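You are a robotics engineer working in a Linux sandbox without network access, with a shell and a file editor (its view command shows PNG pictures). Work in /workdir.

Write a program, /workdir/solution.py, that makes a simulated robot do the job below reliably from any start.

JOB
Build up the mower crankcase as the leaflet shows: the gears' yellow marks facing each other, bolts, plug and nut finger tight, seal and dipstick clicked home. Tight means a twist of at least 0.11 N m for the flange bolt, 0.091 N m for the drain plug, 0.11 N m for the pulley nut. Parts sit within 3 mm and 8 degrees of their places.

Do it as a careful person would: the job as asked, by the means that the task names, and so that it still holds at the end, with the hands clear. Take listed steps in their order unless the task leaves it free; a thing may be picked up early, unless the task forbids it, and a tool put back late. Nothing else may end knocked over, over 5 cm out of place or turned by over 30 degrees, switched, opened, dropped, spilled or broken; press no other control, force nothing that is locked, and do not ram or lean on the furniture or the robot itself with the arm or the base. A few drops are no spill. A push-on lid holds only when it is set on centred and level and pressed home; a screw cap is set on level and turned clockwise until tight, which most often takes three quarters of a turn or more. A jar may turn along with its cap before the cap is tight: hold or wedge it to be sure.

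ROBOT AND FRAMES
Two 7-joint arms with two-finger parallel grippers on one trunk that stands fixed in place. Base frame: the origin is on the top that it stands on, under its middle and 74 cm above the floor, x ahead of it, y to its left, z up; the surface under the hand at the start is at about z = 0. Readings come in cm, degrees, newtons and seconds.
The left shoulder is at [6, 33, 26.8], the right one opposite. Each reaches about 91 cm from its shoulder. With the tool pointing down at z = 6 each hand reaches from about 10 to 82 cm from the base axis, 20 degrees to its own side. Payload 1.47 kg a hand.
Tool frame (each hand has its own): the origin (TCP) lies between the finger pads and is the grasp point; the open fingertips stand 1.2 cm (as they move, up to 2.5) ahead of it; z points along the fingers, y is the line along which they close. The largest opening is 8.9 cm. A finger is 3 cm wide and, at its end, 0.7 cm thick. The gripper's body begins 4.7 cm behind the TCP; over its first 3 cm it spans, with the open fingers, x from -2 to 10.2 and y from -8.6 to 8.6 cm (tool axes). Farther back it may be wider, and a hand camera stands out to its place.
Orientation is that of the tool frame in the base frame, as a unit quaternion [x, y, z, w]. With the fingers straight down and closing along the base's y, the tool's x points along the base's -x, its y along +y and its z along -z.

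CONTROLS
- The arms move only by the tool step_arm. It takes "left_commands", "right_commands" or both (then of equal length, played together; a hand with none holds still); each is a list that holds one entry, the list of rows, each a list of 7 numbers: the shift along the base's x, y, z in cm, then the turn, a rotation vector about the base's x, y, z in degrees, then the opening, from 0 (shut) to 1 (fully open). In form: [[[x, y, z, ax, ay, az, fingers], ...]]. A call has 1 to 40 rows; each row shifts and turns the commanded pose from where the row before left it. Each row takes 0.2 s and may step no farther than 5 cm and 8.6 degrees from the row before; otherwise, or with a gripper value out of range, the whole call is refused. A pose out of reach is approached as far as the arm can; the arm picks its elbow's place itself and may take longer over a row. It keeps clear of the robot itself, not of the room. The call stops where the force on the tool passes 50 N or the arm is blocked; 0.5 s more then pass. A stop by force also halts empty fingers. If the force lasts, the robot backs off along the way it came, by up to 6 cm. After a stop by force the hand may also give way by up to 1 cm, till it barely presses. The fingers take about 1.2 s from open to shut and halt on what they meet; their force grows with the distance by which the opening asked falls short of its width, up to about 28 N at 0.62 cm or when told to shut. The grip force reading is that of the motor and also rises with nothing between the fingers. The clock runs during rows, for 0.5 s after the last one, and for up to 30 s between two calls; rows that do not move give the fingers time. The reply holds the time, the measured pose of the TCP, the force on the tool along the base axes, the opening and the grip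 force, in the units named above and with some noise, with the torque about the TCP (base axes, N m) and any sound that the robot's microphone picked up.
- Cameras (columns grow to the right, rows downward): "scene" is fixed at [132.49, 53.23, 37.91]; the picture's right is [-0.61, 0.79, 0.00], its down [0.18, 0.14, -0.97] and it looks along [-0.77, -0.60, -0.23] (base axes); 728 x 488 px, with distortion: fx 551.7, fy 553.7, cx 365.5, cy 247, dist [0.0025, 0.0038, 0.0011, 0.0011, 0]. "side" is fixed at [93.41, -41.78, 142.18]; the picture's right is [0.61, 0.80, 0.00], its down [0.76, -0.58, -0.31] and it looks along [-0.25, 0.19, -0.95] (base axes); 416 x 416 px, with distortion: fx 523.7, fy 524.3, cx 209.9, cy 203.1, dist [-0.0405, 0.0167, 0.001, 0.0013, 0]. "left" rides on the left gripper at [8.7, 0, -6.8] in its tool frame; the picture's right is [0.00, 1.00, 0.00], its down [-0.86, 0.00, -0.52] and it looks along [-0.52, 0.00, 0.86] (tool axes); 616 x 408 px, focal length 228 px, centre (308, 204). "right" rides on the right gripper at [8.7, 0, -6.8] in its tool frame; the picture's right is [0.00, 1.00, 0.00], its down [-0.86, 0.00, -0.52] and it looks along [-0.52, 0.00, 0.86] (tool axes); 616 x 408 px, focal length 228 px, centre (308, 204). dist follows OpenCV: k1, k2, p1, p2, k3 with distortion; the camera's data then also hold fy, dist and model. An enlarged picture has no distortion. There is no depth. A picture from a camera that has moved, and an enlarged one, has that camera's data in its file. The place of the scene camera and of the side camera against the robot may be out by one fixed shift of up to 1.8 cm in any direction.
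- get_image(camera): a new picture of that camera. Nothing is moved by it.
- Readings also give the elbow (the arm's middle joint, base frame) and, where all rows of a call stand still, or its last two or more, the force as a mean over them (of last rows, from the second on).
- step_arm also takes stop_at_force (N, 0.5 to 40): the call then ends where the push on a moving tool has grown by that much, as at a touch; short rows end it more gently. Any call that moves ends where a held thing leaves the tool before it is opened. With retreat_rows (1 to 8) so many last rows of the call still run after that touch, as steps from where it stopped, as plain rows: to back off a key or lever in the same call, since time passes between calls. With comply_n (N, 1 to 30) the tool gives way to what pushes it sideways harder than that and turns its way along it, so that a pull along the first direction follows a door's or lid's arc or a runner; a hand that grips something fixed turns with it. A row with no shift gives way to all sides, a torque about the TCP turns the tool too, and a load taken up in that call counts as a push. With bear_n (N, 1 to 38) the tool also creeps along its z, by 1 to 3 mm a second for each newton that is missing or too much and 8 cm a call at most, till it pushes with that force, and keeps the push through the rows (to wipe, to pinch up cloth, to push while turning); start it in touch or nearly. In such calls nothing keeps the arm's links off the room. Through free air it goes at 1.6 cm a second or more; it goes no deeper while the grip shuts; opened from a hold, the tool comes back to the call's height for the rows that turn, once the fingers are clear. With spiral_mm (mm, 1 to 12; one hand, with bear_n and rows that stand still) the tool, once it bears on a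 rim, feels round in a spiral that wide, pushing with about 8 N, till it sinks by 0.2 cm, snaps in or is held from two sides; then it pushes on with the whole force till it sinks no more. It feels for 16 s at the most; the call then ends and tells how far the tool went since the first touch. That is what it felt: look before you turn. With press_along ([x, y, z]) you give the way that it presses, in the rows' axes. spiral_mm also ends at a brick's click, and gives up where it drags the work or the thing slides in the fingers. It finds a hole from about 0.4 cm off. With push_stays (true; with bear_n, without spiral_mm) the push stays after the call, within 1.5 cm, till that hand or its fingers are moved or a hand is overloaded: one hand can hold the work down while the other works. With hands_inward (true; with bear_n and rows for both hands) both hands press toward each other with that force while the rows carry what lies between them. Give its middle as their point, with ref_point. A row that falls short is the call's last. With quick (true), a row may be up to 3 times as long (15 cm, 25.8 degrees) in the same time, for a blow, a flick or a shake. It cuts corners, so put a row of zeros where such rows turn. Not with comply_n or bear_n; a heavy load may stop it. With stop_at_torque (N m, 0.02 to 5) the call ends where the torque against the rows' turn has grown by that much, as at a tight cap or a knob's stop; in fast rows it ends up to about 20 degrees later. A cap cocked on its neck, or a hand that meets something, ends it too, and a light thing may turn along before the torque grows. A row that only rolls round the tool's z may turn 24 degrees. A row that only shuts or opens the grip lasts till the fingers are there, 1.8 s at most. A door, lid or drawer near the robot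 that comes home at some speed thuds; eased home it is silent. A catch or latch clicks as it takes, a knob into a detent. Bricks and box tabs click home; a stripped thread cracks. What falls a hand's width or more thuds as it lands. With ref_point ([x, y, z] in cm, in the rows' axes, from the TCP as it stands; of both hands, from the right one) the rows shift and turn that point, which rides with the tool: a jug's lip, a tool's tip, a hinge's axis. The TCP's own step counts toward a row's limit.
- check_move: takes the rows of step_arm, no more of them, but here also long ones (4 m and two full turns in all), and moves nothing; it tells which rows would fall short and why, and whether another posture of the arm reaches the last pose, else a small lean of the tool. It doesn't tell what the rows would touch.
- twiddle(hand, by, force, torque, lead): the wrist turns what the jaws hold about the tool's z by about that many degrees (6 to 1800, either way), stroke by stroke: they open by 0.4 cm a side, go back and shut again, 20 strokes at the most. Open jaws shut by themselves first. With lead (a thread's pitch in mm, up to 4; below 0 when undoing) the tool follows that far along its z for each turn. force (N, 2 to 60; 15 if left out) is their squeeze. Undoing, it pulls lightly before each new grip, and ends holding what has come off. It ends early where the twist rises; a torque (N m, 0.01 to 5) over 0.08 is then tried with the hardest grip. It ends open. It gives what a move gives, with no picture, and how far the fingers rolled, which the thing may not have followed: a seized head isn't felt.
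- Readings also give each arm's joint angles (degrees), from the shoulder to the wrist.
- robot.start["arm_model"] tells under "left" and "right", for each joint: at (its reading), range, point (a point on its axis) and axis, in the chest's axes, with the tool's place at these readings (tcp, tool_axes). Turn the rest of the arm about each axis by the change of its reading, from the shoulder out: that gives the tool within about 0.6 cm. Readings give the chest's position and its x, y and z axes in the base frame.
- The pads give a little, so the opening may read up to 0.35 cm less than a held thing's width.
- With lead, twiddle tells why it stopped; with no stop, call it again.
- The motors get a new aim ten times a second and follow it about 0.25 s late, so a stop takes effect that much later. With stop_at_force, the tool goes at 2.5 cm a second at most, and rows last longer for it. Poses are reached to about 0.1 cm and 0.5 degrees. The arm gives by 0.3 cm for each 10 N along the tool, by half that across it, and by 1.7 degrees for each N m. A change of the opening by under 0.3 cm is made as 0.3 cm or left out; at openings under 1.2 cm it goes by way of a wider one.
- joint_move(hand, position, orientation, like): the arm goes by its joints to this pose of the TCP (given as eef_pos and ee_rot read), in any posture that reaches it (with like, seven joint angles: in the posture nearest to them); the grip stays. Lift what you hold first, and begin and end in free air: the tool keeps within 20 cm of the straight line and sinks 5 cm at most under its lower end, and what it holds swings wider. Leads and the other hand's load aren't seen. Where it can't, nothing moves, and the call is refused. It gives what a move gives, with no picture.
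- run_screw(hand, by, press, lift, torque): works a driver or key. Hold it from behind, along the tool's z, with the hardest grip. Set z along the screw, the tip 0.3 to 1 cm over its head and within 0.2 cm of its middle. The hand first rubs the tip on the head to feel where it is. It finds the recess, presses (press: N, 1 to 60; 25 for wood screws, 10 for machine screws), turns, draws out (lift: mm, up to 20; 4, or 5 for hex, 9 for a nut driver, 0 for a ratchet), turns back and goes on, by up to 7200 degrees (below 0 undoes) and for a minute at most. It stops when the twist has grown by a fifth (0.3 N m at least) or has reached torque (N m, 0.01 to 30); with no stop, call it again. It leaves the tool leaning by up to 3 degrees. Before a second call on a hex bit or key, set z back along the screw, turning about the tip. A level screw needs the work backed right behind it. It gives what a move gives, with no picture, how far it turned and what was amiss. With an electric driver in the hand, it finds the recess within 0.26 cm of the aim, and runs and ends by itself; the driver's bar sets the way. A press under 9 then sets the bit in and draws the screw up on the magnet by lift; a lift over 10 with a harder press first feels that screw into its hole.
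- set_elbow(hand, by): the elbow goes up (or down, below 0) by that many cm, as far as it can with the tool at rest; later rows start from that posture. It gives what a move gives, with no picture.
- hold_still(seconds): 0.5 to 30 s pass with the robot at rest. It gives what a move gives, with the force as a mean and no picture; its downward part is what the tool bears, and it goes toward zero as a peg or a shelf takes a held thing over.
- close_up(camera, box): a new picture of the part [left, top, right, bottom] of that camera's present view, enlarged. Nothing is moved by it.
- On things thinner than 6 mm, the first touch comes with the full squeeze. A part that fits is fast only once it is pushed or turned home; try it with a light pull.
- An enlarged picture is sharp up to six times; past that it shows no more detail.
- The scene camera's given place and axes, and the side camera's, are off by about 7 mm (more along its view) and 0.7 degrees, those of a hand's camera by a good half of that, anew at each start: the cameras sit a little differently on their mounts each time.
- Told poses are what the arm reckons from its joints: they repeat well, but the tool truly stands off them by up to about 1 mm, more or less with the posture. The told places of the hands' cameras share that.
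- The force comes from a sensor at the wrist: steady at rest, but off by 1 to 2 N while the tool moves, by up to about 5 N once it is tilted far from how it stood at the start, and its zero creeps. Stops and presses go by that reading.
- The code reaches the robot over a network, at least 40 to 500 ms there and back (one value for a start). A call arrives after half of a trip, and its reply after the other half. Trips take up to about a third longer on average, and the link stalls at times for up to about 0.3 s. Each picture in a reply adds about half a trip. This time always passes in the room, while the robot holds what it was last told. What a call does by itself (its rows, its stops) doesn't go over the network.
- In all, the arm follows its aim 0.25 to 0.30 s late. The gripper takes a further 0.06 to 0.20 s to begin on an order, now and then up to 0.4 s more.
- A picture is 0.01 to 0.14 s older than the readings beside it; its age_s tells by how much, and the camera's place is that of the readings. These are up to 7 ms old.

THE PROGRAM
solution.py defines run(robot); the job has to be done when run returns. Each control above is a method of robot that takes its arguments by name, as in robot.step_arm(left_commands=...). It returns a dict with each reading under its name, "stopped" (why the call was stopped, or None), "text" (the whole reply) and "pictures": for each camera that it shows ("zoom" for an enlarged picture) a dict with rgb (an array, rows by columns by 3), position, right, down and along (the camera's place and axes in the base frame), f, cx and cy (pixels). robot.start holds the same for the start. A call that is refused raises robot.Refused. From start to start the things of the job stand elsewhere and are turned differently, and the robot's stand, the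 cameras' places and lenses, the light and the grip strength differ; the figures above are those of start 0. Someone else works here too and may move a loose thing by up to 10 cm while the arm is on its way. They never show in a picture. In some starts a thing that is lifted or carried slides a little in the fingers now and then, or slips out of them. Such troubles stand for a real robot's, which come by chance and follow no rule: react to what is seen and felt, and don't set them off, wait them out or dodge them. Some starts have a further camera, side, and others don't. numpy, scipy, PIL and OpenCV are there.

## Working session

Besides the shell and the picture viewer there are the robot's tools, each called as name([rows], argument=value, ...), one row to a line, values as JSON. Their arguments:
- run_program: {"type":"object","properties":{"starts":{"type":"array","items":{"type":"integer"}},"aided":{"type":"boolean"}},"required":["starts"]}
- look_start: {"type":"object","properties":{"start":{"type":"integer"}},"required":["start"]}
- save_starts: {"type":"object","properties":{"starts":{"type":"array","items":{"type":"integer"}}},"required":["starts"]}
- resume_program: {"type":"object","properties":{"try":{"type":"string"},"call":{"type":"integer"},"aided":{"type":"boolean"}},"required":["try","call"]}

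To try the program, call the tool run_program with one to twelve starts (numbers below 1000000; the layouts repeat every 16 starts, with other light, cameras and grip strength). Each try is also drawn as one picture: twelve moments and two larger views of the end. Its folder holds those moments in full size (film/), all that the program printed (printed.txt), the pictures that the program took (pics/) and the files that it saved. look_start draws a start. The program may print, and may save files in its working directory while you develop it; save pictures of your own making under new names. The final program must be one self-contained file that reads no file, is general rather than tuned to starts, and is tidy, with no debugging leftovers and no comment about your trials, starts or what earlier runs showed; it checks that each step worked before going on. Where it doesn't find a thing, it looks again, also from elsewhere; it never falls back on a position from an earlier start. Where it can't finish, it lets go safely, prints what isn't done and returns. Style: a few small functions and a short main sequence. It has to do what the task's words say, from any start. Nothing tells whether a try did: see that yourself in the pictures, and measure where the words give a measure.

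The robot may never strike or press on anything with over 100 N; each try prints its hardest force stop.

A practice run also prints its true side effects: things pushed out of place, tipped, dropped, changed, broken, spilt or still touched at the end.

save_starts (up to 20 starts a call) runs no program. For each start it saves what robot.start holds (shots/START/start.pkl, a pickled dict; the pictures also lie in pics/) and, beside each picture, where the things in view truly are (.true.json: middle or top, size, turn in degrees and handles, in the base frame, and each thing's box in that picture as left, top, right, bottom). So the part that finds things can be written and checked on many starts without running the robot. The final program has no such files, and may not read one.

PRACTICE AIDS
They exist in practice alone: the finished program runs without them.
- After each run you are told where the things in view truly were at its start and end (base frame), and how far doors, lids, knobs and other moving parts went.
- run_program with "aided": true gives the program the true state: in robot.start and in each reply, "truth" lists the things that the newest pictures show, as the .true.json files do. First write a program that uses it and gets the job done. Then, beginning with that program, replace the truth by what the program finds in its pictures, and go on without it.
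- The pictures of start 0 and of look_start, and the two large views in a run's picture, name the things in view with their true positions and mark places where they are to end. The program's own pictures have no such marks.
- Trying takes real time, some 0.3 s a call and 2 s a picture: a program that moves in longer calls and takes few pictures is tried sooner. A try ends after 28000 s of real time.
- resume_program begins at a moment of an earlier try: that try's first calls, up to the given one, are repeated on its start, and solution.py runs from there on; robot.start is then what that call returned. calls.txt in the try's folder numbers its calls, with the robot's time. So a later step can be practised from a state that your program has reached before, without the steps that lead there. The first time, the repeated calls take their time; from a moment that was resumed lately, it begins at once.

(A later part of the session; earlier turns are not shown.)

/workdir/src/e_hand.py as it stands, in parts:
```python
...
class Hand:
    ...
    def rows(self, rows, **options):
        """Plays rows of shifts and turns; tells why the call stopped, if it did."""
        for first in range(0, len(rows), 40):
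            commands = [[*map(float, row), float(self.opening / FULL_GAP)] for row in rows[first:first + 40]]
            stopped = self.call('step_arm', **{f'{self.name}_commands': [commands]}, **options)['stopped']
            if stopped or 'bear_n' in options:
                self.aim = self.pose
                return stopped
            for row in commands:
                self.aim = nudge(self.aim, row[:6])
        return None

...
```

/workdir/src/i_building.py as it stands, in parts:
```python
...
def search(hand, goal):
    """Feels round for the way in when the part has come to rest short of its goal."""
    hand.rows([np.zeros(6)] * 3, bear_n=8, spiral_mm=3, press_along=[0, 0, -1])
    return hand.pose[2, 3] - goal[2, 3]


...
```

run_program(starts=[0,1,2,3,10,11])

```text
start 0: the program ran to its end; ended at 334 s after 194 calls; force stops 0; side effects: none; picture: runs/010_start0/film.png
truly, at the start (base frame, cm): crank gear middle [64.8, -40.5, 1.9], turned -107.0 degrees; camshaft middle [55.0, -35.6, 4.0], turned 12.0 degrees; governor gear middle [61.9, -23.5, 1.7], turned 67.0 degrees; governor spool middle [46.5, -50.9, 1.9], turned 157.0 degrees; thrust washer middle [54.5, -26.5, 2.0], turned 90.0 degrees; crank bearing middle [63.8, -49.0, 1.6], turned 28.0 degrees; dowel pin middle [60.6, -17.8, 2.2], turned -38.0 degrees; dowel pin middle [66.4, -29.0, 1.2], turned -76.0 degrees; case gasket middle [41.5, -37.5, 2.1], turned 90.0 degrees; sump cover middle [42.9, 28.9, 2.6], turned -85.0 degrees; drive pulley middle [42.5, 10.8, 2.0], turned -102.0 degrees; pulley washer middle [54.5, 23.0, 2.1], turned 90.0 degrees; flange bolt middle [66.0, -7.2, 1.3], turned 35.0 degrees; flange bolt middle [63.5, -0.2, 1.7], turned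 92.0 degrees; flange bolt middle [50.4, 4.9, 1.7], turned 30.0 degrees; flange bolt middle [58.5, 8.6, 1.7], turned -57.0 degrees
truly, at the end (base frame, cm): crank gear middle [64.7, -40.4, 1.9], turned -108.0 degrees; camshaft middle [49.5, -6.4, 7.9], turned 89.0 degrees; governor gear middle [61.0, -29.9, 1.7], turned 60.0 degrees; governor spool middle [49.5, -15.4, 9.8], turned 128.0 degrees; thrust washer middle [49.5, -11.8, 9.4], turned 179.0 degrees; crank bearing middle [49.5, -11.9, 13.4], turned 88.0 degrees; dowel pin middle [60.6, -17.8, 2.2], turned -38.0 degrees; dowel pin middle [66.4, -29.0, 1.2], turned -76.0 degrees; case gasket middle [41.5, -37.5, 2.1], turned 90.0 degrees; sump cover middle [42.9, 28.9, 2.6], turned -85.0 degrees; drive pulley middle [42.5, 10.8, 2.0], turned -102.0 degrees; pulley washer middle [54.5, 23.0, 2.1], turned 90.0 degrees; flange bolt middle [66.1, -7.2, 1.3], turned 26.0 degrees; flange bolt middle [63.5, -0.2, 1.7], turned 92.0 degrees; flange bolt middle [50.4, 4.9, 1.7], turned 30.0 degrees; flange bolt middle [58.5, 8.6, 1.7], turned -57.0 degrees
crank gear the right arm stopped: stopped in row 4 (right hand): the held thing left the to
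governor gear the governor gear is not where it was seen

start 1: the program ran to its end; ended at 407 s after 218 calls; force stops 0; side effects: en gasket broken; picture: runs/010_start1/film.png
truly, at the start (base frame, cm): crank gear middle [63.2, -25.5, 1.9], turned 104.0 degrees; camshaft middle [59.0, -15.0, 4.2], turned 90.0 degrees; governor gear middle [63.2, -6.7, 1.7], turned -109.0 degrees; governor spool middle [46.0, -29.5, 1.9], turned 19.0 degrees; thrust washer middle [54.5, -6.5, 2.0], turned 90.0 degrees; crank bearing middle [55.0, -30.8, 1.6], turned -136.0 degrees; dowel pin middle [67.8, 4.1, 0.5], turned 95.0 degrees; dowel pin middle [62.3, 6.0, 2.2], turned 90.0 degrees; case gasket middle [41.5, -17.5, 2.1], turned 90.0 degrees; sump cover middle [41.5, 37.4, 2.6], turned 90.0 degrees; drive pulley middle [51.8, 53.2, 1.6], turned 85.0 degrees; pulley washer middle [54.5, 43.0, 2.1], turned 90.0 degrees; flange bolt middle [65.8, 15.8, 1.3], turned -5.0 degrees; flange bolt middle [34.6, 21.1, 1.7], turned -111.0 degrees; flange bolt middle [38.1, 24.7, 1.7], turned 171.0 degrees; flange bolt middle [65.8, 22.1, 1.2], turned -23.0 degrees
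truly, at the end (base frame, cm): crank gear middle [63.2, -25.5, 1.9], turned 104.0 degrees; camshaft middle [59.0, -15.0, 4.2], turned 90.0 degrees; governor gear middle [63.2, -6.7, 1.7], turned -109.0 degrees; governor spool middle [46.0, -29.5, 1.9], turned 19.0 degrees; thrust washer middle [54.5, -6.5, 2.0], turned 90.0 degrees; crank bearing middle [55.0, -30.8, 1.6], turned -136.0 degrees; dowel pin middle [52.6, 33.0, 1.5], turned 90.0 degrees; dowel pin middle [43.4, 6.1, 9.9], turned 89.0 degrees; case gasket middle [49.5, 10.0, 9.6], turned 89.0 degrees; sump cover middle [49.5, 10.0, 11.2], turned 89.0 degrees; drive pulley middle [51.8, 53.2, 1.6], turned 85.0 degrees; pulley washer middle [54.5, 43.0, 2.1], turned 90.0 degrees; flange bolt middle [65.8, 15.8, 1.3], turned -10.0 degrees; flange bolt middle [34.6, 21.1, 1.7], turned -111.0 degrees; flange bolt middle [54.5, -10.8, 1.7], turned -52.0 degrees; flange bolt middle [65.9, 22.1, 1.2], turned -23.0 degrees
dowel the fingers closed to 2.16 cm on the dowel
bolt joint_move was refused: it found no way there; nothing moved

start 2: the program ran to its end; ended at 600 s after 281 calls; force stops 0; side effects: none; picture: runs/010_start2/film.png
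truly, at the start (base frame, cm): crank gear middle [64.2, -35.7, 1.9], turned -140.0 degrees; camshaft middle [62.1, -20.6, 4.0], turned 17.0 degrees; governor gear middle [62.0, -11.5, 1.7], turned 90.0 degrees; governor spool middle [52.7, -18.0, 1.9], turned -27.0 degrees; thrust washer middle [54.5, -11.5, 2.0], turned 90.0 degrees; crank bearing middle [55.0, -30.8, 1.6], turned -170.0 degrees; dowel pin middle [63.3, -0.9, 2.0], turned -36.0 degrees; dowel pin middle [66.7, 8.9, 0.5], turned -90.0 degrees; case gasket middle [41.5, -22.5, 2.1], turned 90.0 degrees; sump cover middle [41.5, 32.3, 2.6], turned 90.0 degrees; drive pulley middle [55.1, 26.1, 2.0], turned 43.0 degrees; pulley washer middle [54.5, 38.0, 2.1], turned 90.0 degrees; flange bolt middle [63.9, 4.3, 1.7], turned 18.0 degrees; flange bolt middle [40.7, 18.4, 1.7], turned 45.0 degrees; flange bolt middle [64.3, 12.2, 1.7], turned 43.0 degrees; flange bolt middle [66.8, 17.6, 0.7], turned -4.0 degrees
truly, at the end (base frame, cm): crank gear middle [64.2, -35.7, 1.9], turned -140.0 degrees; camshaft middle [62.1, -20.6, 4.0], turned 17.0 degrees; governor gear middle [62.0, -11.5, 1.7], turned 90.0 degrees; governor spool middle [52.7, -18.0, 1.9], turned -27.0 degrees; thrust washer middle [54.5, -11.5, 2.0], turned 90.0 degrees; crank bearing middle [55.0, -30.8, 1.6], turned -170.0 degrees; dowel pin middle [63.3, -0.9, 1.9], turned -37.0 degrees; dowel pin middle [66.7, 8.9, 0.5], turned -90.0 degrees; case gasket middle [41.5, -22.5, 2.1], turned 90.0 degrees; sump cover middle [44.2, 36.9, 2.6], turned 90.0 degrees; drive pulley middle [49.4, 3.4, 16.2], turned -79.0 degrees; pulley washer middle [39.5, 23.0, 1.2], turned 67.0 degrees; flange bolt middle [63.9, 4.3, 1.7], turned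 18.0 degrees; flange bolt middle [40.7, 18.4, 1.7], turned 45.0 degrees; flange bolt middle [64.3, 12.2, 1.7], turned 43.0 degrees; flange bolt middle [66.8, 17.6, 0.7], turned -4.0 degrees
cover the cover is not where it was seen
seal the fingers closed to 2.36 cm on the seal
dipstick joint_move was refused: it found no way there; nothing moved
pulley washer the fingers have no room at the pulley washer
nut no hand gets near the bolt

start 3: the program ran to its end; ended at 424 s after 248 calls; force stops 0; side effects: none; picture: runs/010_start3/film.png
truly, at the start (base frame, cm): crank gear middle [64.3, -28.3, 1.9], turned -18.0 degrees; camshaft middle [59.0, -20.0, 4.2], turned 90.0 degrees; governor gear middle [63.5, -10.6, 1.7], turned -121.0 degrees; governor spool middle [60.7, -35.7, 1.9], turned -154.0 degrees; thrust washer middle [54.5, -11.5, 2.0], turned 90.0 degrees; crank bearing middle [54.0, -28.5, 1.6], turned 90.0 degrees; dowel pin middle [66.2, -5.5, 1.2], turned 22.0 degrees; dowel pin middle [66.8, 15.1, 0.5], turned 77.0 degrees; case gasket middle [41.5, -22.5, 2.1], turned 90.0 degrees; sump cover middle [41.5, 32.3, 2.6], turned 90.0 degrees; drive pulley middle [60.0, 45.1, 2.0], turned 168.0 degrees; pulley washer middle [54.5, 38.0, 2.1], turned 90.0 degrees; flange bolt middle [34.9, 14.8, 1.7], turned 123.0 degrees; flange bolt middle [61.1, 10.3, 1.7], turned -25.0 degrees; flange bolt middle [57.3, 20.1, 1.7], turned 10.0 degrees; flange bolt middle [62.3, 23.5, 3.1], turned 90.0 degrees
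truly, at the end (base frame, cm): crank gear middle [49.5, 3.2, 9.0], turned 90.0 degrees; camshaft middle [49.5, 8.6, 7.9], turned 90.0 degrees; governor gear middle [49.5, -0.5, 8.3], turned 135.0 degrees; governor spool middle [49.5, -0.5, 9.9], turned 146.0 degrees; thrust washer middle [49.5, 3.1, 10.0], turned 150.0 degrees; crank bearing middle [49.5, 3.2, 13.6], turned 159.0 degrees; dowel pin middle [66.2, -5.5, 1.2], turned 22.0 degrees; dowel pin middle [66.8, 15.1, 0.5], turned 77.0 degrees; case gasket middle [41.5, -22.5, 2.1], turned 90.0 degrees; sump cover middle [41.5, 32.4, 2.6], turned 90.0 degrees; drive pulley middle [60.0, 45.1, 2.0], turned 168.0 degrees; pulley washer middle [54.5, 38.0, 2.1], turned 90.0 degrees; flange bolt middle [34.9, 14.8, 1.7], turned 123.0 degrees; flange bolt middle [61.1, 10.3, 1.7], turned -25.0 degrees; flange bolt middle [57.3, 20.1, 1.7], turned 10.0 degrees; flange bolt middle [62.3, 23.5, 3.1], turned 90.0 degrees

start 10: the program ran to its end; ended at 509 s after 267 calls; force stops 0; side effects: en gasket broken; picture: runs/010_start10/film.png
truly, at the start (base frame, cm): crank gear middle [63.4, -26.3, 1.9], turned 77.0 degrees; camshaft middle [59.0, -15.0, 4.2], turned 90.0 degrees; governor gear middle [62.0, -6.5, 1.7], turned 90.0 degrees; governor spool middle [59.3, -21.3, 1.9], turned 168.0 degrees; thrust washer middle [54.5, -6.5, 2.0], turned 90.0 degrees; crank bearing middle [54.0, -23.5, 1.6], turned 90.0 degrees; dowel pin middle [64.2, 1.2, 2.2], turned 80.0 degrees; dowel pin middle [66.1, -6.1, 1.2], turned -167.0 degrees; case gasket middle [41.5, -17.5, 2.1], turned 90.0 degrees; sump cover middle [41.5, 37.4, 2.6], turned 90.0 degrees; drive pulley middle [64.7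, 46.3, 2.0], turned -103.0 degrees; pulley washer middle [54.5, 43.0, 2.1], turned 90.0 degrees; flange bolt middle [47.7, 24.0, 1.7], turned 23.0 degrees; flange bolt middle [63.2, 7.9, 1.7], turned 113.0 degrees; flange bolt middle [58.9, 27.3, 1.7], turned 29.0 degrees; flange bolt middle [66.7, 26.3, 0.7], turned 12.0 degrees
truly, at the end (base frame, cm): crank gear middle [63.4, -26.3, 1.9], turned 77.0 degrees; camshaft middle [59.0, -15.0, 4.2], turned 90.0 degrees; governor gear middle [62.0, -6.5, 1.7], turned 90.0 degrees; governor spool middle [59.3, -21.3, 1.9], turned 168.0 degrees; thrust washer middle [54.5, -6.5, 2.0], turned 90.0 degrees; crank bearing middle [54.0, -23.5, 1.6], turned 90.0 degrees; dowel pin middle [55.6, 14.1, 10.0], turned -146.0 degrees; case gasket middle [49.5, 10.1, 9.6], turned 90.0 degrees; sump cover middle [49.6, 10.1, 11.2], turned 90.0 degrees; drive pulley middle [64.7, 46.3, 2.0], turned -103.0 degrees; pulley washer middle [54.5, 43.0, 2.1], turned 90.0 degrees; flange bolt middle [47.7, 24.0, 1.7], turned 23.0 degrees; flange bolt middle [52.2, -20.2, 1.7], turned -16.0 degrees; flange bolt middle [58.9, 27.3, 1.7], turned 29.0 degrees; flange bolt middle [66.7, 26.3, 0.7], turned 12.0 degrees; oil seal middle [56.9, 38.0, 1.5], turned -50.0 degrees
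bolt 'NoneType' object has no attribute 'load'
bolt the left arm stopped: stopped in row 5 (left hand): the held thing left the tool

start 11: the program ran to its end; ended at 518 s after 215 calls; force stops 0; side effects: none; picture: runs/010_start11/film.png
truly, at the start (base frame, cm): crank gear middle [63.5, -37.7, 1.9], turned -174.0 degrees; camshaft middle [63.9, -25.8, 4.0], turned 120.0 degrees; governor gear middle [63.3, -13.4, 1.7], turned -100.0 degrees; governor spool middle [46.1, -13.9, 1.9], turned 128.0 degrees; thrust washer middle [54.5, -16.5, 2.0], turned 90.0 degrees; crank bearing middle [54.2, -39.0, 1.6], turned -114.0 degrees; dowel pin middle [62.3, -9.0, 2.2], turned 90.0 degrees; dowel pin middle [66.7, 0.3, 0.5], turned -88.0 degrees; case gasket middle [41.5, -27.5, 2.1], turned 90.0 degrees; sump cover middle [41.5, 27.3, 2.6], turned 90.0 degrees; drive pulley middle [54.3, 24.2, 2.0], turned -126.0 degrees; pulley washer middle [54.5, 33.0, 2.1], turned 90.0 degrees; flange bolt middle [58.7, 17.7, 1.7], turned 135.0 degrees; flange bolt middle [60.7, -2.3, 1.7], turned 163.0 degrees; flange bolt middle [43.5, 13.9, 1.7], turned -131.0 degrees; flange bolt middle [62.3, 18.5, 3.1], turned 90.0 degrees
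truly, at the end (base frame, cm): crank gear middle [63.5, -37.7, 1.9], turned -174.0 degrees; camshaft middle [63.9, -25.8, 4.0], turned 120.0 degrees; governor gear middle [63.3, -13.4, 1.7], turned -100.0 degrees; governor spool middle [46.1, -13.9, 1.9], turned 128.0 degrees; thrust washer middle [54.5, -16.5, 2.0], turned 90.0 degrees; crank bearing middle [54.2, -39.0, 1.6], turned -114.0 degrees; dowel pin middle [62.3, -9.0, 2.2], turned 90.0 degrees; dowel pin middle [66.7, 0.3, 0.5], turned -88.0 degrees; case gasket middle [41.5, -27.5, 2.1], turned 90.0 degrees; sump cover middle [44.3, 26.2, 2.6], turned 92.0 degrees; drive pulley middle [54.3, 24.2, 2.0], turned -126.0 degrees; pulley washer middle [49.5, -1.9, 15.6], turned 61.0 degrees; flange bolt middle [58.7, 17.7, 1.7], turned 135.0 degrees; flange bolt middle [60.7, -2.3, 1.7], turned 163.0 degrees; flange bolt middle [43.5, 13.9, 1.7], turned -131.0 degrees; flange bolt middle [62.3, 18.5, 3.1], turned 90.0 degrees
cover the cover is not where it was seen
seal the fingers closed to 2.31 cm on the seal
dipstick the fingers closed to 0.00 cm on the dipstick
pulley the fingers met something on the way to the pulley
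```

```bash
cd /workdir; cat > dev/log.py <<'EOF'
import sys,re
# usage: log.py RUN [step ...] [-v]  condensed log
args=[a for a in sys.argv[1:] if not a.startswith('-')]; v='-v' in sys.argv
L=open(f'/workdir/runs/{args[0]}/out.txt').read().split('\n'); step=None
for l in L:
    if l.startswith('STEP'): step=l.split()[1]
    if args[1:] and step not in args[1:]: continue
    if step is None and not l.startswith(('FAIL','Trace')): continue
    if l.startswith(('     off','  view')) : continue
    if l.startswith('  #') and ('travel' in l or 'inspect' in l) and 'stopped' not in l and '-t' not in sys.argv: continue
    if not v and l.startswith('  #') and not re.search('stop|click|sound|thud|crack|spiral|bear|twiddle',l.replace("'stop_at_force'",'')): continue
    l=re.sub(r'\s+',' ',l).replace('[ ','[').replace(' ]',']').replace('step_arm','').replace("{'stop_at_force': 6}",'')
    l=re.sub(r'(\w+)(<\w+)(<\w+)*',r'\1\2',l)
    print(l[:int(next((a[2:] for a in sys.argv if a.startswith('-w')),260))])
EOF
python3 dev/log.py 010_start3
```

```text
STEP 0 crank gear
 inspect crank gear [64.35 -28.31 0.64 0.67 117.95 -107.91] -> ('crank gear', array([64.28, -28.29, 1. , 0.67, 110.74, -107.65]), np.float64(0.62))
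 pick crank gear right tool [64.27 -28.26 4.58 179.33 -69.26 -2.65] in part [0. 0. 3.57 180. -75. 105.] width 2.90 opening 4.30 cost 0.00 j [5. 35. 0. 100. -1. 45. 8.]
 fit crank gear v18 approach s=0.73 d=[-0.03 0.01 -0. 0.16 0.09 -0.14] -> [64.25 -28.28 1. 0.49 107.75 -107.8]
 fit crank gear v19 measure s=0.70 d=[-0.04 -0.06 0.02 0.68 -0.18 0.23] -> [64.18 -28.19 5.04 0.22 -90.73 -108.03]
 fit crank gear v19 measure s=0.69 d=[-0.04 -0.06 0.03 0.73 -0.21 0.28] -> [64.17 -28.19 5.03 0.27 -84.82 -108.07]
 fit crank gear v20 measure s=0.69 d=[0.01 0. -0.01 -0.13 0.03 -0.26] -> [49.45 3.16 18.1 0.18 -88.92 0.44]
 fit crank gear v20 measure s=0.69 d=[0.01 0. -0.02 -0.13 0.04 -0.25] -> [49.45 3.16 18.1 0.19 -86.93 0.44]
 fit case v21 sight s=0.83 d=[0.03 -0.01 0.02 0. 0. 0.] -> [49.48 5. 0.02 0. 0. 0.21]
 SHORT 0.05 part at [49.47 3.1 9.1 0.03 -127.35 0.35]
 fit crank gear v22 look_at_seat s=0.66 d=[0.01 -0.05 0.44 0.62 4.79 -2.74] -> [49.47 3.11 8.07 4.83 -8.76 -2.5]
 fit crank gear v22 look_at_seat s=0.66 d=[0.01 -0.04 -0.14 0.63 4.81 -2.73] -> [49.46 3.12 8.09 4.85 -8.78 -2.5]
 fit crank gear v22 look_at_seat s=0.66 d=[0.01 -0.03 -0.72 0.64 4.82 -2.73] -> [49.46 3.13 8.11 4.86 -8.88 -2.5]
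 SEATED crank gear [0.01 -1.9 8.07 4.83 -8.98 -2.72] [0. -1.85 7.63] 0.66
STEP 1 camshaft
 inspect camshaft [59.01 -20.1 1.19 0.55 84.62 0.08] -> ('camshaft', array([58.98, -19.98, 1.29, 0.25, -71.77, 0.12]), np.float64(0.8))
 pick camshaft right tool [58.99 -20.01 7.98 179.75 108.23 45.12] in part [0. 0. 6.7 180. -135. 45.] width 1.40 opening 2.80 cost 0.00 j [14. 25. 0. 110. 0. 45. -32.]
 fit camshaft v25 approach s=0.79 d=[-0.01 -0.02 -0.02 -0.18 -0.21 0.04] -> [58.97 -20. 1.27 0.15 -156.34 0.16]
 fit camshaft v26 measure s=0.72 d=[0.02 0.04 -0.02 0.01 0.29 -0.05] -> [58.95 -20.01 5.28 0.47 -126.82 0.21]
 fit camshaft v26 measure s=0.72 d=[0.02 0.04 -0.02 0.03 0.29 -0.05] -> [58.95 -20.01 5.28 0.47 -124.84 0.21]
 fit camshaft v27 measure s=0.70 d=[0. 0.01 -0.01 -0.08 -0.07 0.01] -> [49.45 8.53 8.07 0.13 68.86 0.21]
 fit camshaft v27 measure s=0.69 d=[0. 0.01 -0.01 -0.09 -0.07 0.01] -> [49.46 8.53 8.07 0.13 71.84 0.21]
 fit case v28 sight s=0.85 d=[0.02 -0.02 -0.02 0. 0. -0.1] -> [49.47 4.98 -0.02 0. 0. 0.11]
 SHORT 0.09 part at [49.46 8.57 5. 0.13 68.86 0.21]
 fit camshaft v29 look_at_seat s=0.72 d=[0.02 0.01 0.03 -0.17 0.09 -0.17] -> [49.45 8.57 4.98 0.19 61.28 0.04]
 fit camshaft v29 look_at_seat s=0.72 d=[0.02 0.01 -0.57 -0.17 0.08 -0.18] -> [49.46 8.57 4.98 0.19 63.03 0.03]
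 fit camshaft v29 look_at_seat s=0.72 d=[0.02 0.01 -1.17 -0.16 0.08 -0.18] -> [49.46 8.57 4.98 0.18 62.39 0.03]
 SEATED camshaft [0.02 3.56 4.98 0.18 62.18 -0.18] [0. 3.55 4.95] 0.72
STEP 2 governor gear
 inspect governor gear [63.52 -10.64 1.17 3.91 146.11 -7.76] -> ('governor gear', array([63.47, -10.57, 1.02, 0.93, -159.44, -7.85]), np.float64(0.69))
 pick governor gear right tool [63.43 -10.59 3.66 179.07 20.56 14.65] in part [0. 0. 2.65 180. -157.5 22.5] width 3.90 opening 5.30 cost 0.00 j [21. 41. 0. 92. -0. 47. 7.]
 fit governor gear v32 approach s=0.76 d=[-0. -0.03 -0.03 -0.23 0.31 -0.1] -> [63.47 -10.6 0.99 0.57 -170.82 -7.95]
 fit governor gear v33 measure s=0.75 d=[-0.09 -0.01 0.04 -0.09 -0.52 0.07] -> [63.38 -10.61 4.97 0.15 124.19 -8.02]
 fit governor gear v33 measure s=0.75 d=[-0.09 -0.01 0.04 -0.09 -0.56 0.06] -> [63.38 -10.61 4.96 0.15 107.92 -8.]
 fit governor gear v34 measure s=0.70 d=[-0. -0. 0. 0.06 -0.12 -0.03] -> [49.5 -0.48 11.17 0.13 -163.42 -112.2]
 fit governor gear v34 measure s=0.70 d=[-0. -0. 0. 0.05 -0.12 -0.05] -> [49.5 -0.48 11.17 0.13 -162.37 -112.19]
 fit case v35 sight s=0.72 d=[0.05 0.02 0.02 0. 0. 0.06] -> [49.5 5.03 0.02 0. 0. 0.27]
 #128 t=228 r [16]  feel<insert p=[49.52 -0.47 12.64] f=[0. 0.3 -0.3] g=3.92 stopped in row 7 (right hand): the force on the tool changed by as much as was asked; the commanded pose now lies on the row's line, as far along as the tool got
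 SHORT 2.28 part at [49.54 -0.38 9.9 0.06 138.51 -112.2]
 fit governor gear v36 measure s=0.71 d=[0. -0. -0. -0.02 -0.02 -0.07] -> [49.54 -0.38 9.9 0.03 130.84 -112.13]
 fit governor gear v36 measure s=0.71 d=[0. -0. -0. -0.03 -0.02 -0.07] -> [49.54 -0.38 9.9 0.03 129.21 -112.13]
 #130 t=236 r [3] {'bear_n': 8, 'spiral_mm': 3, 'press_along': [0, 0, -1]} search<one p=[49.46 -0.51 10.28] f=[0.2 0.1 0.5] g=3.92 the right tool went since the first touch: [-0.08, -0.06, 0.0] stopped in row 3 (right hand): it sank and bears again, or is held
 SEARCHED -0.08
 fit governor gear v37 look_at_seat s=0.71 d=[0.04 0.04 -0.08 0.02 0.14 -0.41] -> [49.5 -0.41 7.52 0.14 -9.82 -112.7]
 fit governor gear v37 look_at_seat s=0.71 d=[0.04 0.03 -0.67 0. 0.15 -0.41] -> [49.5 -0.41 7.53 0.15 -2.09 -112.7]
 fit governor gear v37 look_at_seat s=0.29 d=[-0.06 -0.03 -0.09 1.79 -2.04 2.83] -> [49.41 -0.47 8.71 2.71 -137.27 -109.44]
 SEATED governor gear [0.04 -5.42 7.53 0.15 -2.3 -112.91] [0. -5.45 7.6] 0.71
STEP 3 governor spool
 inspect governor spool [60.65 -35.64 2.03 176.47 146.44 179.97] -> ('governor spool', array([60.72, -35.66, 1. , 0.23, 118.14, 0.32]), np.float64(0.72))
 pick governor spool right tool [60.72 -35.65 4. 179.77 -61.86 -14.68] in part [0. 0. 2.99 180. 165. -15.] width 1.24 opening 2.64 cost 0.00 j [-3. 29. 0. 110. -0. 40. 12.]
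 fit governor spool v40 approach s=0.76 d=[-0.1 0. -0.02 0.1 0.28 -0.] -> [60.62 -35.66 0.99 0.2 30.1 0.32]
 fit governor spool v41 measure s=0.64 d=[-0.08 -0.06 0.01 0. -0.25 0.36] -> [60.54 -35.59 4.95 0.41 4.75 -0.03]
 fit governor spool v41 measure s=0.64 d=[-0.08 -0.06 0.02 0.05 -0.19 0.29] -> [60.54 -35.59 4.94 0.34 0.62 0.03]
 fit governor spool v42 measure s=0.61 d=[0.01 -0.01 -0.01 0.18 -0.05 0.05] -> [49.43 -0.46 11.16 0.15 -178.47 -60.01]
 fit governor spool v42 measure s=0.62 d=[0.01 -0.01 -0.02 0.18 -0.08 0.12] -> [49.43 -0.46 11.16 0.15 -167.88 -60.08]
 fit case v43 sight s=0.76 d=[-0. 0.03 0.01 0. 0. 0.] -> [49.45 5.04 0.01 0. 0. 0.21]
 SHORT 0.03 part at [49.47 -0.37 9.01 0.21 -127.69 -59.94]
 fit governor spool v44 look_at_seat s=0.78 d=[0.04 0.01 0.01 0.12 -0.04 0.02] -> [49.51 -0.43 9.01 0.12 -108.99 -59.77]
 fit governor spool v44 look_at_seat s=0.78 d=[0.04 0.01 -0.58 0.14 -0.03 0.02] -> [49.51 -0.43 9.02 0.15 -102.79 -59.77]
 fit governor spool v44 look_at_seat s=0.35 d=[0.03 0.02 -0.05 -4.18 -0.83 -0.01] -> [49.5 -0.42 10.15 4.26 101.24 -59.75]
 SEATED governor spool [0.04 -5.44 9.01 0.12 -109.2 -59.98] [0. -5.45 9.] 0.78
STEP 4 thrust washer
 inspect thrust washer [54.43 -11.6 1.61 1.53 22.31 -0.06] -> ('thrust washer', array([54.48, -11.48, 1.95, 2.88, 144.59, 0.17]), np.float64(0.72))
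 pick thrust washer right tool [54.39 -11.42 4.09 177.12 -35.41 15.17] in part [0. 0. 2.14 180. -165. 15.] width 3.40 opening 4.80 cost 0.00 j [25. 26. 0. 116. -4. 36. 13.]
 fit thrust washer v47 approach s=0.85 d=[-0. 0.01 -0.02 0.22 0.25 0.02] -> [54.47 -11.47 1.94 2.56 145.36 0.18]
 fit thrust washer v48 measure s=0.84 d=[-0.09 -0.02 0.05 1.91 -0.48 -0.14] -> [54.36 -11.45 5.88 1.19 -161.38 0.3]
 fit thrust washer v48 measure s=0.84 d=[-0.13 -0.02 0.09 2.05 -0.87 -0.31] -> [54.32 -11.46 5.84 0.82 -149.71 0.47]
 fit thrust washer v49 measure s=0.75 d=[-0.03 -0. 0.07 -1.09 -0.78 -0.17] -> [49.43 3.08 17.92 1.51 130.97 60.09]
 fit thrust washer v49 measure s=0.74 d=[-0.06 -0. 0.12 -1.61 -2.06 0.03] -> [49.43 3.05 17.87 2.76 114.66 59.81]
 fit case v50 sight s=0.86 d=[0.01 -0.03 -0.02 0. 0. 0.] -> [49.46 4.98 -0.02 0. 0. 0.21]
 #180 t=308 r [18]  feel<insert p=[49.47 3.12 15.47] f=[-0.1 -0.7 0.] g=3.35 stopped in row 6 (right hand): the force on the tool changed by as much as was asked; the commanded pose now lies on the row's line, as far along as the tool got
 SHORT 2.77 part at [49.5 3.13 13.28 0.13 -98.62 60.53]
 fit thrust washer v51 measure s=0.60 d=[0.01 0. -0.03 -0.86 -0.05 -0.17] -> [49.5 3.14 13.31 0.85 170.41 60.68]
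 fit thrust washer v51 measure s=0.59 d=[0.02 -0. -0.04 -0.99 0.16 -0.41] -> [49.5 3.15 13.32 1.02 -178.83 60.93]
 #182 t=313 r [3] {'bear_n': 8, 'spiral_mm': 3, 'press_along': [0, 0, -1]} search<one p=[49.42 3.05 12.43] f=[0.3 0. 0.3] g=3.35 the right tool went since the first touch: [-0.09, -0.12, -3.08] stopped in row 3 (right hand): it sank and bears again, or is held
 SEARCHED -0.27
 fit thrust washer v52 look_at_seat s=0.65 d=[0.03 -0.09 0.36 2.79 1.71 -0.01] -> [49.49 3.07 9.79 3.27 -58.45 60.16]
 fit thrust washer v52 look_at_seat s=0.60 d=[0.07 -0.05 -0.01 -0.67 -0.21 0.03] -> [49.53 3.11 10.02 0.7 106.98 60.24]
 fit thrust washer v52 look_at_seat s=0.60 d=[0.07 -0.05 -0.59 -1.36 -0.63 -0.03] -> [49.53 3.11 10.04 1.49 114.93 60.17]
 SEATED thrust washer [0.03 -1.94 9.79 3.27 -58.66 59.95] [0. -1.85 9.43] 0.65
STEP 5 bearing
 inspect bearing [53.85 -28.57 1.17 6.95 5.87 -0.1] -> None
 inspect bearing [52.07 -19.82 0.66 0.63 99.86 -0.09] -> ('bearing', array([52.12, -19.59, 1.02, 0.38, 47.39, -0.]), np.float64(0.44))
 pick bearing right tool [52.13 -19.57 4.01 179.62 -132.61 15.] in part [0. 0. 2.99 180. -165. 15.] width 4.00 opening 5.40 cost 0.00 j [16. 20. 0. 126. -0. 35. 2.]
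 fit bearing v65 approach s=0.75 d=[-0. -0.02 0.01 0.22 0.01 -0.02] -> [52.12 -19.6 1.03 0.27 11.57 -0.02]
 fit bearing v66 measure s=0.78 d=[-0.05 -0.05 0.05 -0.08 -0.38 0.1] -> [52.01 -19.54 4.99 0.65 20.22 -0.12]
 fit bearing v66 measure s=0.78 d=[-0.06 -0.05 0.05 -0.1 -0.42 0.4] -> [52.01 -19.54 4.98 0.69 21.77 -0.42]
 fit bearing v67 measure s=0.77 d=[0.02 -0.01 -0.02 0.04 0.17 0.04] -> [49.41 3.18 18.16 0.28 -93.88 59.98]
 fit bearing v67 measure s=0.77 d=[0.02 -0.01 -0.02 0.05 0.19 0.13] -> [49.41 3.19 18.16 0.3 -93.53 59.89]
 fit case v68 sight s=0.87 d=[0.03 -0.03 0.03 0. 0. -0.03] -> [49.48 4.98 0.03 0. 0. 0.18]
 #241 t=404 r [22]  feel<insert p=[49.57 3.19 16.3] f=[0.6 0.3 -0.2] g=4.0 stopped in row 6 (right hand): the force on the tool changed by as much as was asked; the commanded pose now lies on the row's line, as far along as the tool got
 SHORT 3.64 part at [49.55 3.19 13.3 0.04 60.91 60.24]
 fit bearing v69 measure s=0.66 d=[-0.03 -0. -0.01 0.14 -1.76 0.12] -> [49.54 3.16 13.31 1.81 70.65 60.12]
 fit bearing v69 measure s=0.66 d=[-0.03 -0. -0.01 0.12 -1.77 0.33] -> [49.54 3.16 13.31 1.82 71.03 59.9]
 #243 t=417 r [3] {'bear_n': 8, 'spiral_mm': 3, 'press_along': [0, 0, -1]} search<one p=[49.52 3.11 15.92] f=[-0.6 0. -0.3] g=4.0 the right tool went since the first touch: [-0.06, -0.05, -0.38] stopped in row 3 (right hand): it sank and bears again, or is hel
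 SEARCHED 3.26
 #244 t=418 r [18]  feel<one p=[49.52 3.12 15.92] f=[-0.1 -0.3 0.] g=4.0 stopped in row 4 (right hand): the force on the tool changed by as much as was asked; the commanded pose now lies on the row's line, as far along as the tool got
 again 3.256122663988118
 fit bearing v70 look_at_seat s=0.23 d=[-0.03 -0.04 -0.39 0.47 -2.71 -0.05] -> [49.43 3.12 9.24 2.75 -170.22 60.2]
 fit bearing v70 look_at_seat s=0.23 d=[-0.06 0.01 -0.56 -2.1 0.3 -0.1] -> [49.39 3.17 9.67 2.12 81.91 60.1]
 fit bearing v70 look_at_seat s=0.29 d=[-0. 0.04 0.4 -1.2 -4.33 -0.11] -> [49.45 3.2 11.23 4.49 164.46 60.14]
 SEATED bearing [-0. -1.81 11.23 4.49 164.25 59.93] [0. -1.85 9.63] 0.29
```

```bash
cd /workdir; python3 - <<'EOF'
s=open('dev/log.py').read()
s=s.replace("    l=re.sub(r'\\s+',' ',l)","""    if l.startswith('  fit') and '-f' not in sys.argv: continue
    if l.startswith('  fit') and l.split(' s=')[0]==prev and '-ff' not in sys.argv: continue
    prev=l.split(' s=')[0]
    l=l.replace('np.float64','').replace('array','').replace("the force on the tool changed by as much as was asked; the commanded pose now lies on the row's line, as far along as the tool got",'TOUCH').replace("'press_along': [0, 0, -1]",'').replace(' hand)',')').replace('stopped in row','row')
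    l=re.sub(r'\\s+',' ',l)""").replace("step=None","step=prev=None")
open('dev/log.py','w').write(s)
EOF
python3 dev/log.py 010_start0 0 -v -f;python3 dev/log.py 010_start0 1 4 5;  python3 dev/log.py 010_start1 -f
```

```text
STEP 0 crank gear
 inspect crank gear [64.92 -40.39 0.59 2.39 -146.79 163.13] -> ('crank gear', ([64.81, -40.5 , 1.07, 0.51, 97.2 , 163.79]), (0.64))
 pick crank gear right tool [64.8 -40.46 4.64 179.49 -82.8 -31.21] in part [0. 0. 3.57 180. -15. 165.] width 2.90 opening 4.30 cost 0.00 j [-7. 36. 0. 98. -1. 46. 25.]
 #63 t=123 r [1] grip<pick p=[64.88 -40.44 10.42] f=[0. -0.1 0.1] g=4.32 
 fit crank gear v18 approach s=0.69 d=[-0. 0.05 -0.05 0.2 -0.33 -0.49] -> [64.8 -40.45 1.02 0.51 141.36 163.3]
 #67 t=128 r [9]  feel<approach p=[64.81 -40.43 4.63] f=[-0.2 0. 0.1] g=4.32 
 #68 t=130 r [1] grip<close_on p=[64.8 -40.43 4.61] f=[-0.4 -0.2 0.3] g=2.97 
 #69 t=132 r [7] go<go p=[64.76 -40.42 8.67] f=[-0.2 -0.2 -0.9] g=2.97 
 fit crank gear v19 measure s=0.64 d=[-0.03 -0.04 0.05 0.2 -0.42 0.2] -> [64.76 -40.39 5.03 0.16 -153.69 163.1]
 #71 t=134 r [4] go<go p=[64.75 -40.4 22.36] f=[0. 0.3 -0.5] g=0.0 row 4 (right): the held thing left the tool; the commanded pose is now the measured one
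FAIL the right arm stopped: row 4 (right): the held thing left the tool; the commanded pose is now the measured one
 #74 t=140 r [10]  feel<lay_down p=[51.95 15.47 4.5] f=[0. -0.2 -0.2] g=0.0 
 #75 t=142 r [1] grip<release p=[51.95 15.47 4.51] f=[0. -0.2 0.1] g=1.49 
 #76 t=143 r [4] go<go p=[51.97 15.46 9.53] f=[-0.2 -0.2 -0.4] g=1.49 
STEP 1 camshaft
 inspect camshaft [54.98 -35.52 1. 0.24 -69.1 -77.86] -> ('camshaft', ([54.98, -35.55, 1.06, 0.14, 154.46, -77.93]), (0.79))
 pick camshaft right tool [54.97 -35.54 7.76 179.86 -25.54 -2.93] in part [0. 0. 6.7 180. -105. 75.] width 1.40 opening 2.80 cost 0.00 j [-3. 16. 0. 123. -0. 40. 0.]
 SHORT 0.08 part at [49.5 -6.38 4.98 0.2 -149.6 0.1]
 SEATED camshaft [-0. 3.57 4.95 0.07 60.95 10.58] [0. 3.55 4.95] 0.79
STEP 4 thrust washer
 inspect thrust washer [54.44 -26.51 1.92 3.23 56.1 -0.1] -> ('thrust washer', ([54.47, -26.47, 1.94, 2.2 , -155.94, 0.01]), (0.83))
 pick thrust washer right tool [54.4 -26.51 4.08 177.8 24.06 15.02] in part [0. 0. 2.14 180. -165. 15.] width 3.40 opening 4.80 cost 0.00 j [7. 20. 0. 126. 1. 32. -9.]
 SHORT 0.07 part at [49.45 -11.86 10.58 0.14 43.82 89.87]
 SEATED thrust washer [0.01 -1.84 9.17 1.55 -85.03 90.02] [0. -1.85 9.43] 0.68
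STEP 5 bearing
 inspect bearing [63.94 -49.17 0.79 10.3 119.63 -0.05] -> ('bearing', ([63.76, -48.98, 0.99, 0.18, 93.38, -0.67]), (0.48))
 pick bearing right tool [63.76 -48.97 3.98 179.82 -86.62 -0.67] in part [0. 0. 2.99 180. 180. -0.] width 4.00 opening 5.40 cost 0.00 j [-15. 38. 0. 96. -0. 46. -15.]
 #187 t=314 r [23]  feel<insert p=[49.52 -11.84 16.1] f=[1.3 1.1 -2.7] g=3.99 row 7 (right): TOUCH
 SHORT 3.46 part at [49.47 -11.86 13.09 0.15 -81.55 59.96]
 #189 t=327 r [3] {'bear_n': 8, 'spiral_mm': 3, } search<one p=[49.46 -11.93 15.81] f=[-0.7 0. -0.2] g=3.99 the right tool went since the first touch: [-0.08, -0.1, -0.28] row 3 (right): it sank and bears again, or is held from two sides; the commanded pose is
 SEARCHED 3.17
 #190 t=329 r [17]  feel<one p=[49.46 -11.93 15.81] f=[0.1 0.1 -0.3] g=3.99 row 3 (right): TOUCH
 again 3.1664396482435446
 SEATED bearing [-0.05 -1.93 11.49 1.71 80.38 60.06] [0. -1.85 9.63] 0.32

STEP 6 dowel
 inspect bolt? [62.37 6.24 0. 0. 0. 0.] -> ('dowel', ([62.31, 6.03, 1.03, 0.05, 16.47, 0.01]), (0.77))
 pick dowel left tool [62.32 6.03 5.02 179.95 -163.53 -14.99] in part [0. 0. 3.99 180. 165. -15.] width 1.00 opening 2.40 cost 0.00 j [26. 42. 0. 88. 0. 51. 11.]
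 fit dowel v18 approach s=0.62 d=[-0.04 0. 0. 0.03 -0.21 0.] -> [62.27 6.04 1.04 0.16 -173.96 0.01]
 fit dowel v19 measure s=0.81 d=[0.03 -0.02 0.01 1.16 0.21 -0.1] -> [62.29 6.05 5.06 1.27 -121.43 0.12]
 fit dowel v20 measure s=0.72 d=[0.04 0.01 -0.05 -0.14 -0.23 -0.02] -> [43.5 6.01 10.45 0.28 40.97 -0.11]
 fit case v21 sight s=0.81 d=[-0.02 -0.03 -0.01 0. 0. -0.07] -> [49.5 10.02 -0.01 0. 0. -0.04]
 #75 t=147 l [9]  feel<insert p=[43.54 6.03 13.14] f=[0.8 -0.4 -1.1] g=1.01 row 6 (left): TOUCH
 SHORT 0.95 part at [43.52 5.98 9.24 0.28 40.86 0.11]
 fit dowel v22 measure s=0.73 d=[-0.16 -0.03 0.09 0.44 -1.92 0.02] -> [43.37 6.04 9.15 2.09 -20.72 0.07]
 #77 t=165 l [3] {'bear_n': 8, 'spiral_mm': 3, } search<one p=[43.51 6.13 12.59] f=[2.3 1.1 6.7] g=1.01 the left tool went since the first touch: [-0.03, 0.08, -0.54]
 SEARCHED 0.4
 #78 t=166 l [3]  feel<one p=[43.51 6.12 12.59] f=[0.1 0.1 0.] g=1.01 row 3 (left): TOUCH
 again 0.3951605157093719
 fit dowel v23 look_at_seat s=0.63 d=[-0.01 -0.02 0.42 -1.79 0.7 -0.01] -> [43.46 6.02 8.72 1.93 68.63 0.01]
 SEATED dowel [-6.06 -4.02 8.74 1.94 61.56 -0.04] [-6.05 -4. 8.3] 0.63
STEP 7 dowel
 inspect bolt? [63.48 32.51 0. 0. 0. 0.] -> ('nut', ([63.44, 32.42, 1.01, 1.89, -132.33, 35.23]), (0.65))
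 inspect bolt? [67.59 3.92 0. 0. 0. 0.] -> ('dowel', ([66.65, 3.8 , 0.21, 88.47, 3.97, 11.38]), (0.37))
 pick dowel left tool [68.72 3.94 2.87 160.47 3.97 3.97] in part [-2.61 0.01 2.15 72. -0.2 179.8] width 1.00 opening 2.40 cost 1.11 j [26. 47. 0. 87. -20. 30. 46.]
 fit dowel v28 approach s=0.48 d=[-0.08 0.23 0.02 -0.03 0.37 1.04] -> [66.56 4.02 0.23 88.84 5.01 14.48]
 fit dowel v29 measure s=0.73 d=[0.04 0.05 -0.16 -0.41 -1.99 -0.28] -> [68.95 4.22 4.52 89.17 -174.86 -154.97]
 fit dowel v30 measure s=0.75 d=[0.05 0.01 -0.05 -0.07 0.25 0.09] -> [49.49 -18.77 7.4 35.19 -90.33 -89.45]
 fit dowel v31 pass_on s=0.69 d=[-0.01 -0.04 -0.04 -0.06 -0.02 -0.] -> [49.53 -18.78 7.43 35.21 -90.23 -89.45]
FAIL the fingers closed to 2.16 cm on the dowel
STEP 8 gasket
 inspect gasket [41.49 -17.48 1.95 0.22 148.73 0.01] -> ('gasket', ([41.48, -17.48, 1.96, 0.22, 95.02, 0.07]), (0.76))
 pick gasket right tool [36.41 -16.08 4.17 179.78 -84.98 90.07] in part [-5.06 1.4 2.22 180. -90. 90.] width 0.72 opening 2.12 cost 0.00 j [29. -0. 0. 154. -0. 26. -61.]
 fit gasket v34 approach s=0.78 d=[-0.01 -0.02 0.02 0.4 -0.15 0.04] -> [41.47 -17.5 1.98 0.25 -131.4 0.11]
 fit gasket v35 measure s=0.77 d=[-0.01 -0.14 -0.06 0.3 0.02 -0.01] -> [41.36 -17.5 6.09 0.25 -57.63 0.11]
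 fit gasket v36 measure s=0.82 d=[-0.01 -0.01 0.01 -0.17 0.03 -0.03] -> [49.51 10.01 18.02 0.21 -159.53 0.22]
 fit case v37 sight s=0.00 d=[0. 0. 0. 0. 0. 0.] -> [49.48 9.99 0. 0. 0. 0.11]
 SHORT 0.03 part at [49.43 9.96 9.93 0.26 -37.81 -0.34]
 fit gasket v38 look_at_seat s=0.80 d=[0.01 0.01 0.04 0.33 -0.12 -0.42] -> [49.49 10. 9.52 0.35 -110.16 -0.32]
 SEATED gasket [0.01 0.01 9.52 0.36 -107.19 -0.42] [0. 0. 9.48] 0.8
STEP 9 cover
 inspect cover [41.47 37.43 1.03 0.13 80.34 0.02] -> ('cover', ([41.49, 37.42, 1.05, 0.24, -38.6 , 0.04]), (0.78))
 inspect bolt? [40.64 47.98 0. 0. 0. 0.] -> None
 inspect bolt? [39.06 26.83 0. 0. 0. 0.] -> ('bolt', ([37.02, 26.19, 1.35, 78.63, -53.56, 23.49]), (0.42))
 pick cover left tool [41.51 35.56 5.39 179.76 141.4 0.04] in part [0. -1.85 4.34 180. 180. -0.] width 4.40 opening 5.80 cost 0.00 j [-4. -1. 0. 152. -0. 29. -4.]
 fit cover v45 approach s=0.76 d=[-0.01 -0.04 0.03 0.1 0.03 -0.13] -> [41.48 37.38 1.08 0.34 -48.41 -0.08]
 fit cover v46 measure s=0.79 d=[-0.02 0.03 -0.03 0.12 0.14 0.15] -> [41.46 37.38 5.18 0.26 -97.32 -0.35]
 fit cover v47 measure s=0.75 d=[0.01 0. 0. -0.03 0.05 0.01] -> [49.47 10.06 18.04 0.14 0.91 -0.02]
 fit gasket v48 sight s=0.71 d=[-0.01 -0.05 -0. 0. 0. -0.02] -> [49.51 9.99 9.48 0. 0. 0.01]
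 #185 t=342 l [15]  feel<insert p=[49.62 8.22 14.69] f=[0.8 0. -2.2] g=4.41 row 13 (left): TOUCH
 SHORT 0.75 part at [49.61 10.05 10.42 0.66 -179.91 0.1]
 fit cover v49 measure s=0.78 d=[-0.23 -0. -0.02 -0.17 -6.19 0.13] -> [49.38 10.04 10.44 5.53 2.23 -0.04]
 #187 t=347 l [3] {'bear_n': 8, 'spiral_mm': 3, } search<one p=[49.47 8.11 13.95] f=[0.3 -0.2 -2.8] g=4.41 the left tool went since the first touch: [-0.13, -0.12, -0.75] row 3 (left): it sank and bears again, or is held from two sides; the commanded pose is n
 SEARCHED 0.0
 fit cover v50 look_at_seat s=0.77 d=[0.02 -0.05 0.06 0.15 0.18 -1.16] -> [49.53 9.99 9.74 0.24 -40.6 -1.13]
 SEATED cover [0.02 -0.05 9.74 0.24 -40.63 -1.16] [0. 0. 9.68] 0.77
STEP 10 bolt
 inspect dowel? [53.95 33. 1.45 70.07 179.66 -178.98] -> ('dowel', ([53.84, 33.01, 1.47, 88.88, -179.69, 177.14]), (0.57))
 inspect bolt [37.02 26.19 1.35 78.63 -53.56 23.49] -> ('bolt', ([37.04, 26.18, 1.41, 78.06, -53.81, -111.97]), (0.48))
 pick bolt right tool [37.42 25.65 3.59 180. -29.18 126.19] in part [-1.9 -0.63 1.09 101.94 18.43 -161.57] width 0.76 opening 2.16 cost 0.43 j [62. 51. 0. 73. 0. 56. -64.]
 fit bolt v55 approach s=0.73 d=[-0.03 -0.04 -0.04 0.38 0.36 0.32] -> [37. 26.14 1.37 78.57 -53.47 -112.85]
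 fit bolt v56 measure s=0.48 d=[-0.03 -0.05 0.01 -0.29 -0.19 1.44] -> [36.99 26.03 5.38 78.38 -54.97 -113.49]
 REFUSED joint_move joint_move was refused: it found no way there; nothing moved
FAIL joint_move was refused: it found no way there; nothing moved
 #217 t=407 r joint_move swing<travel p=[47.56 -15.68 19.85] f=[0.5 0.1 -0.7] g=0.0 heard: thud stopped (right): the held thing left the tool; the commanded pose is now the measured one
FAIL2 Traceback (most recent call last):
 File "solution.py", line 763, in call
 reply = getattr(self.robot, control)(**arguments)
 ~~~~~~~~~~~~^^
Refused: it found no way there; nothing moved

During handling of the above exception, another exception occurred:

Traceback (most recent call last):
 File "solution.py", line 1415, in run
 try: one(b, SEATS[k])
 ~~~^^^^^^^^^^^^^
 File "solution.py", line 1375, in one
 hand = fetch(b, seat)
 File "solution.py", line 1235, in fetch
 return pass_on(bench,)
 File "solution.py", line 1173, in pass_on
 bench.bring(giver, pose)
 ~~~~~~~~~~~^^^^^^^^^^^^^
 File "solution.py", line 907, in bring
 hand.travel(goal, self.relief())
 ~~~~~~~~~~~^^^^^^^^^^^^^^^^^^^^^
 File "solution.py", line 860, in travel
 self.swing(end, last)
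 ~~~~~~~~~~^^^^^^^^^^^
 File "solution.py", line 838, in swing
 stopped = self.call('joint_move', hand=self.name, position=goal[:3, 3].tolist(),
 ~~~~~~~~~^^^^^^^^^^^^^^^^^^^^^^^^^^^^^^^^^^^^^^^^^^^^^^^^^^^^^^^^^^^^^
 File "solution.py", line 1324, in call
 try: r = _call(self, control, **a)
 ~~~~~^^^^^^^^^^^^^^^^^^^^
 File "solution.py", line 765, in call
 raise Failure(f'{control} was refused: {refusal}')
<run_path>.Failure: joint_move was refused: it found no way there; nothing moved

During handling of the above exception, another exception occurred:

Traceback (most recent call last):
 File "solution.py", line 1421, in run
 if h.load: lay_down(b, h)
 ~~~~~~~~^^^^^^
 File "solution.py", line 1208, in lay_down
 bench.bring(hand, shift(z=2) @ pose)
 ~~~~~~~~~~~^^^^^^^^^^^^^^^^^^^^^^^^^
 File "solution.py", line 907, in bring
 hand.travel(goal, self.relief())
 ~~~~~~~~~~~^^^^^^^^^^^^^^^^^^^^^
 File "solution.py", line 860, in travel
 self.swing(end, last)
 ~~~~~~~~~~^^^^^^^^^^^
 File "solution.py", line 842, in swing
 raise Failure(f'the {self.name} arm stopped: {stopped}')
<run_path>.Failure: the right arm stopped: stopped (right): the held thing left the tool; the commanded pose is now the measured one
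```

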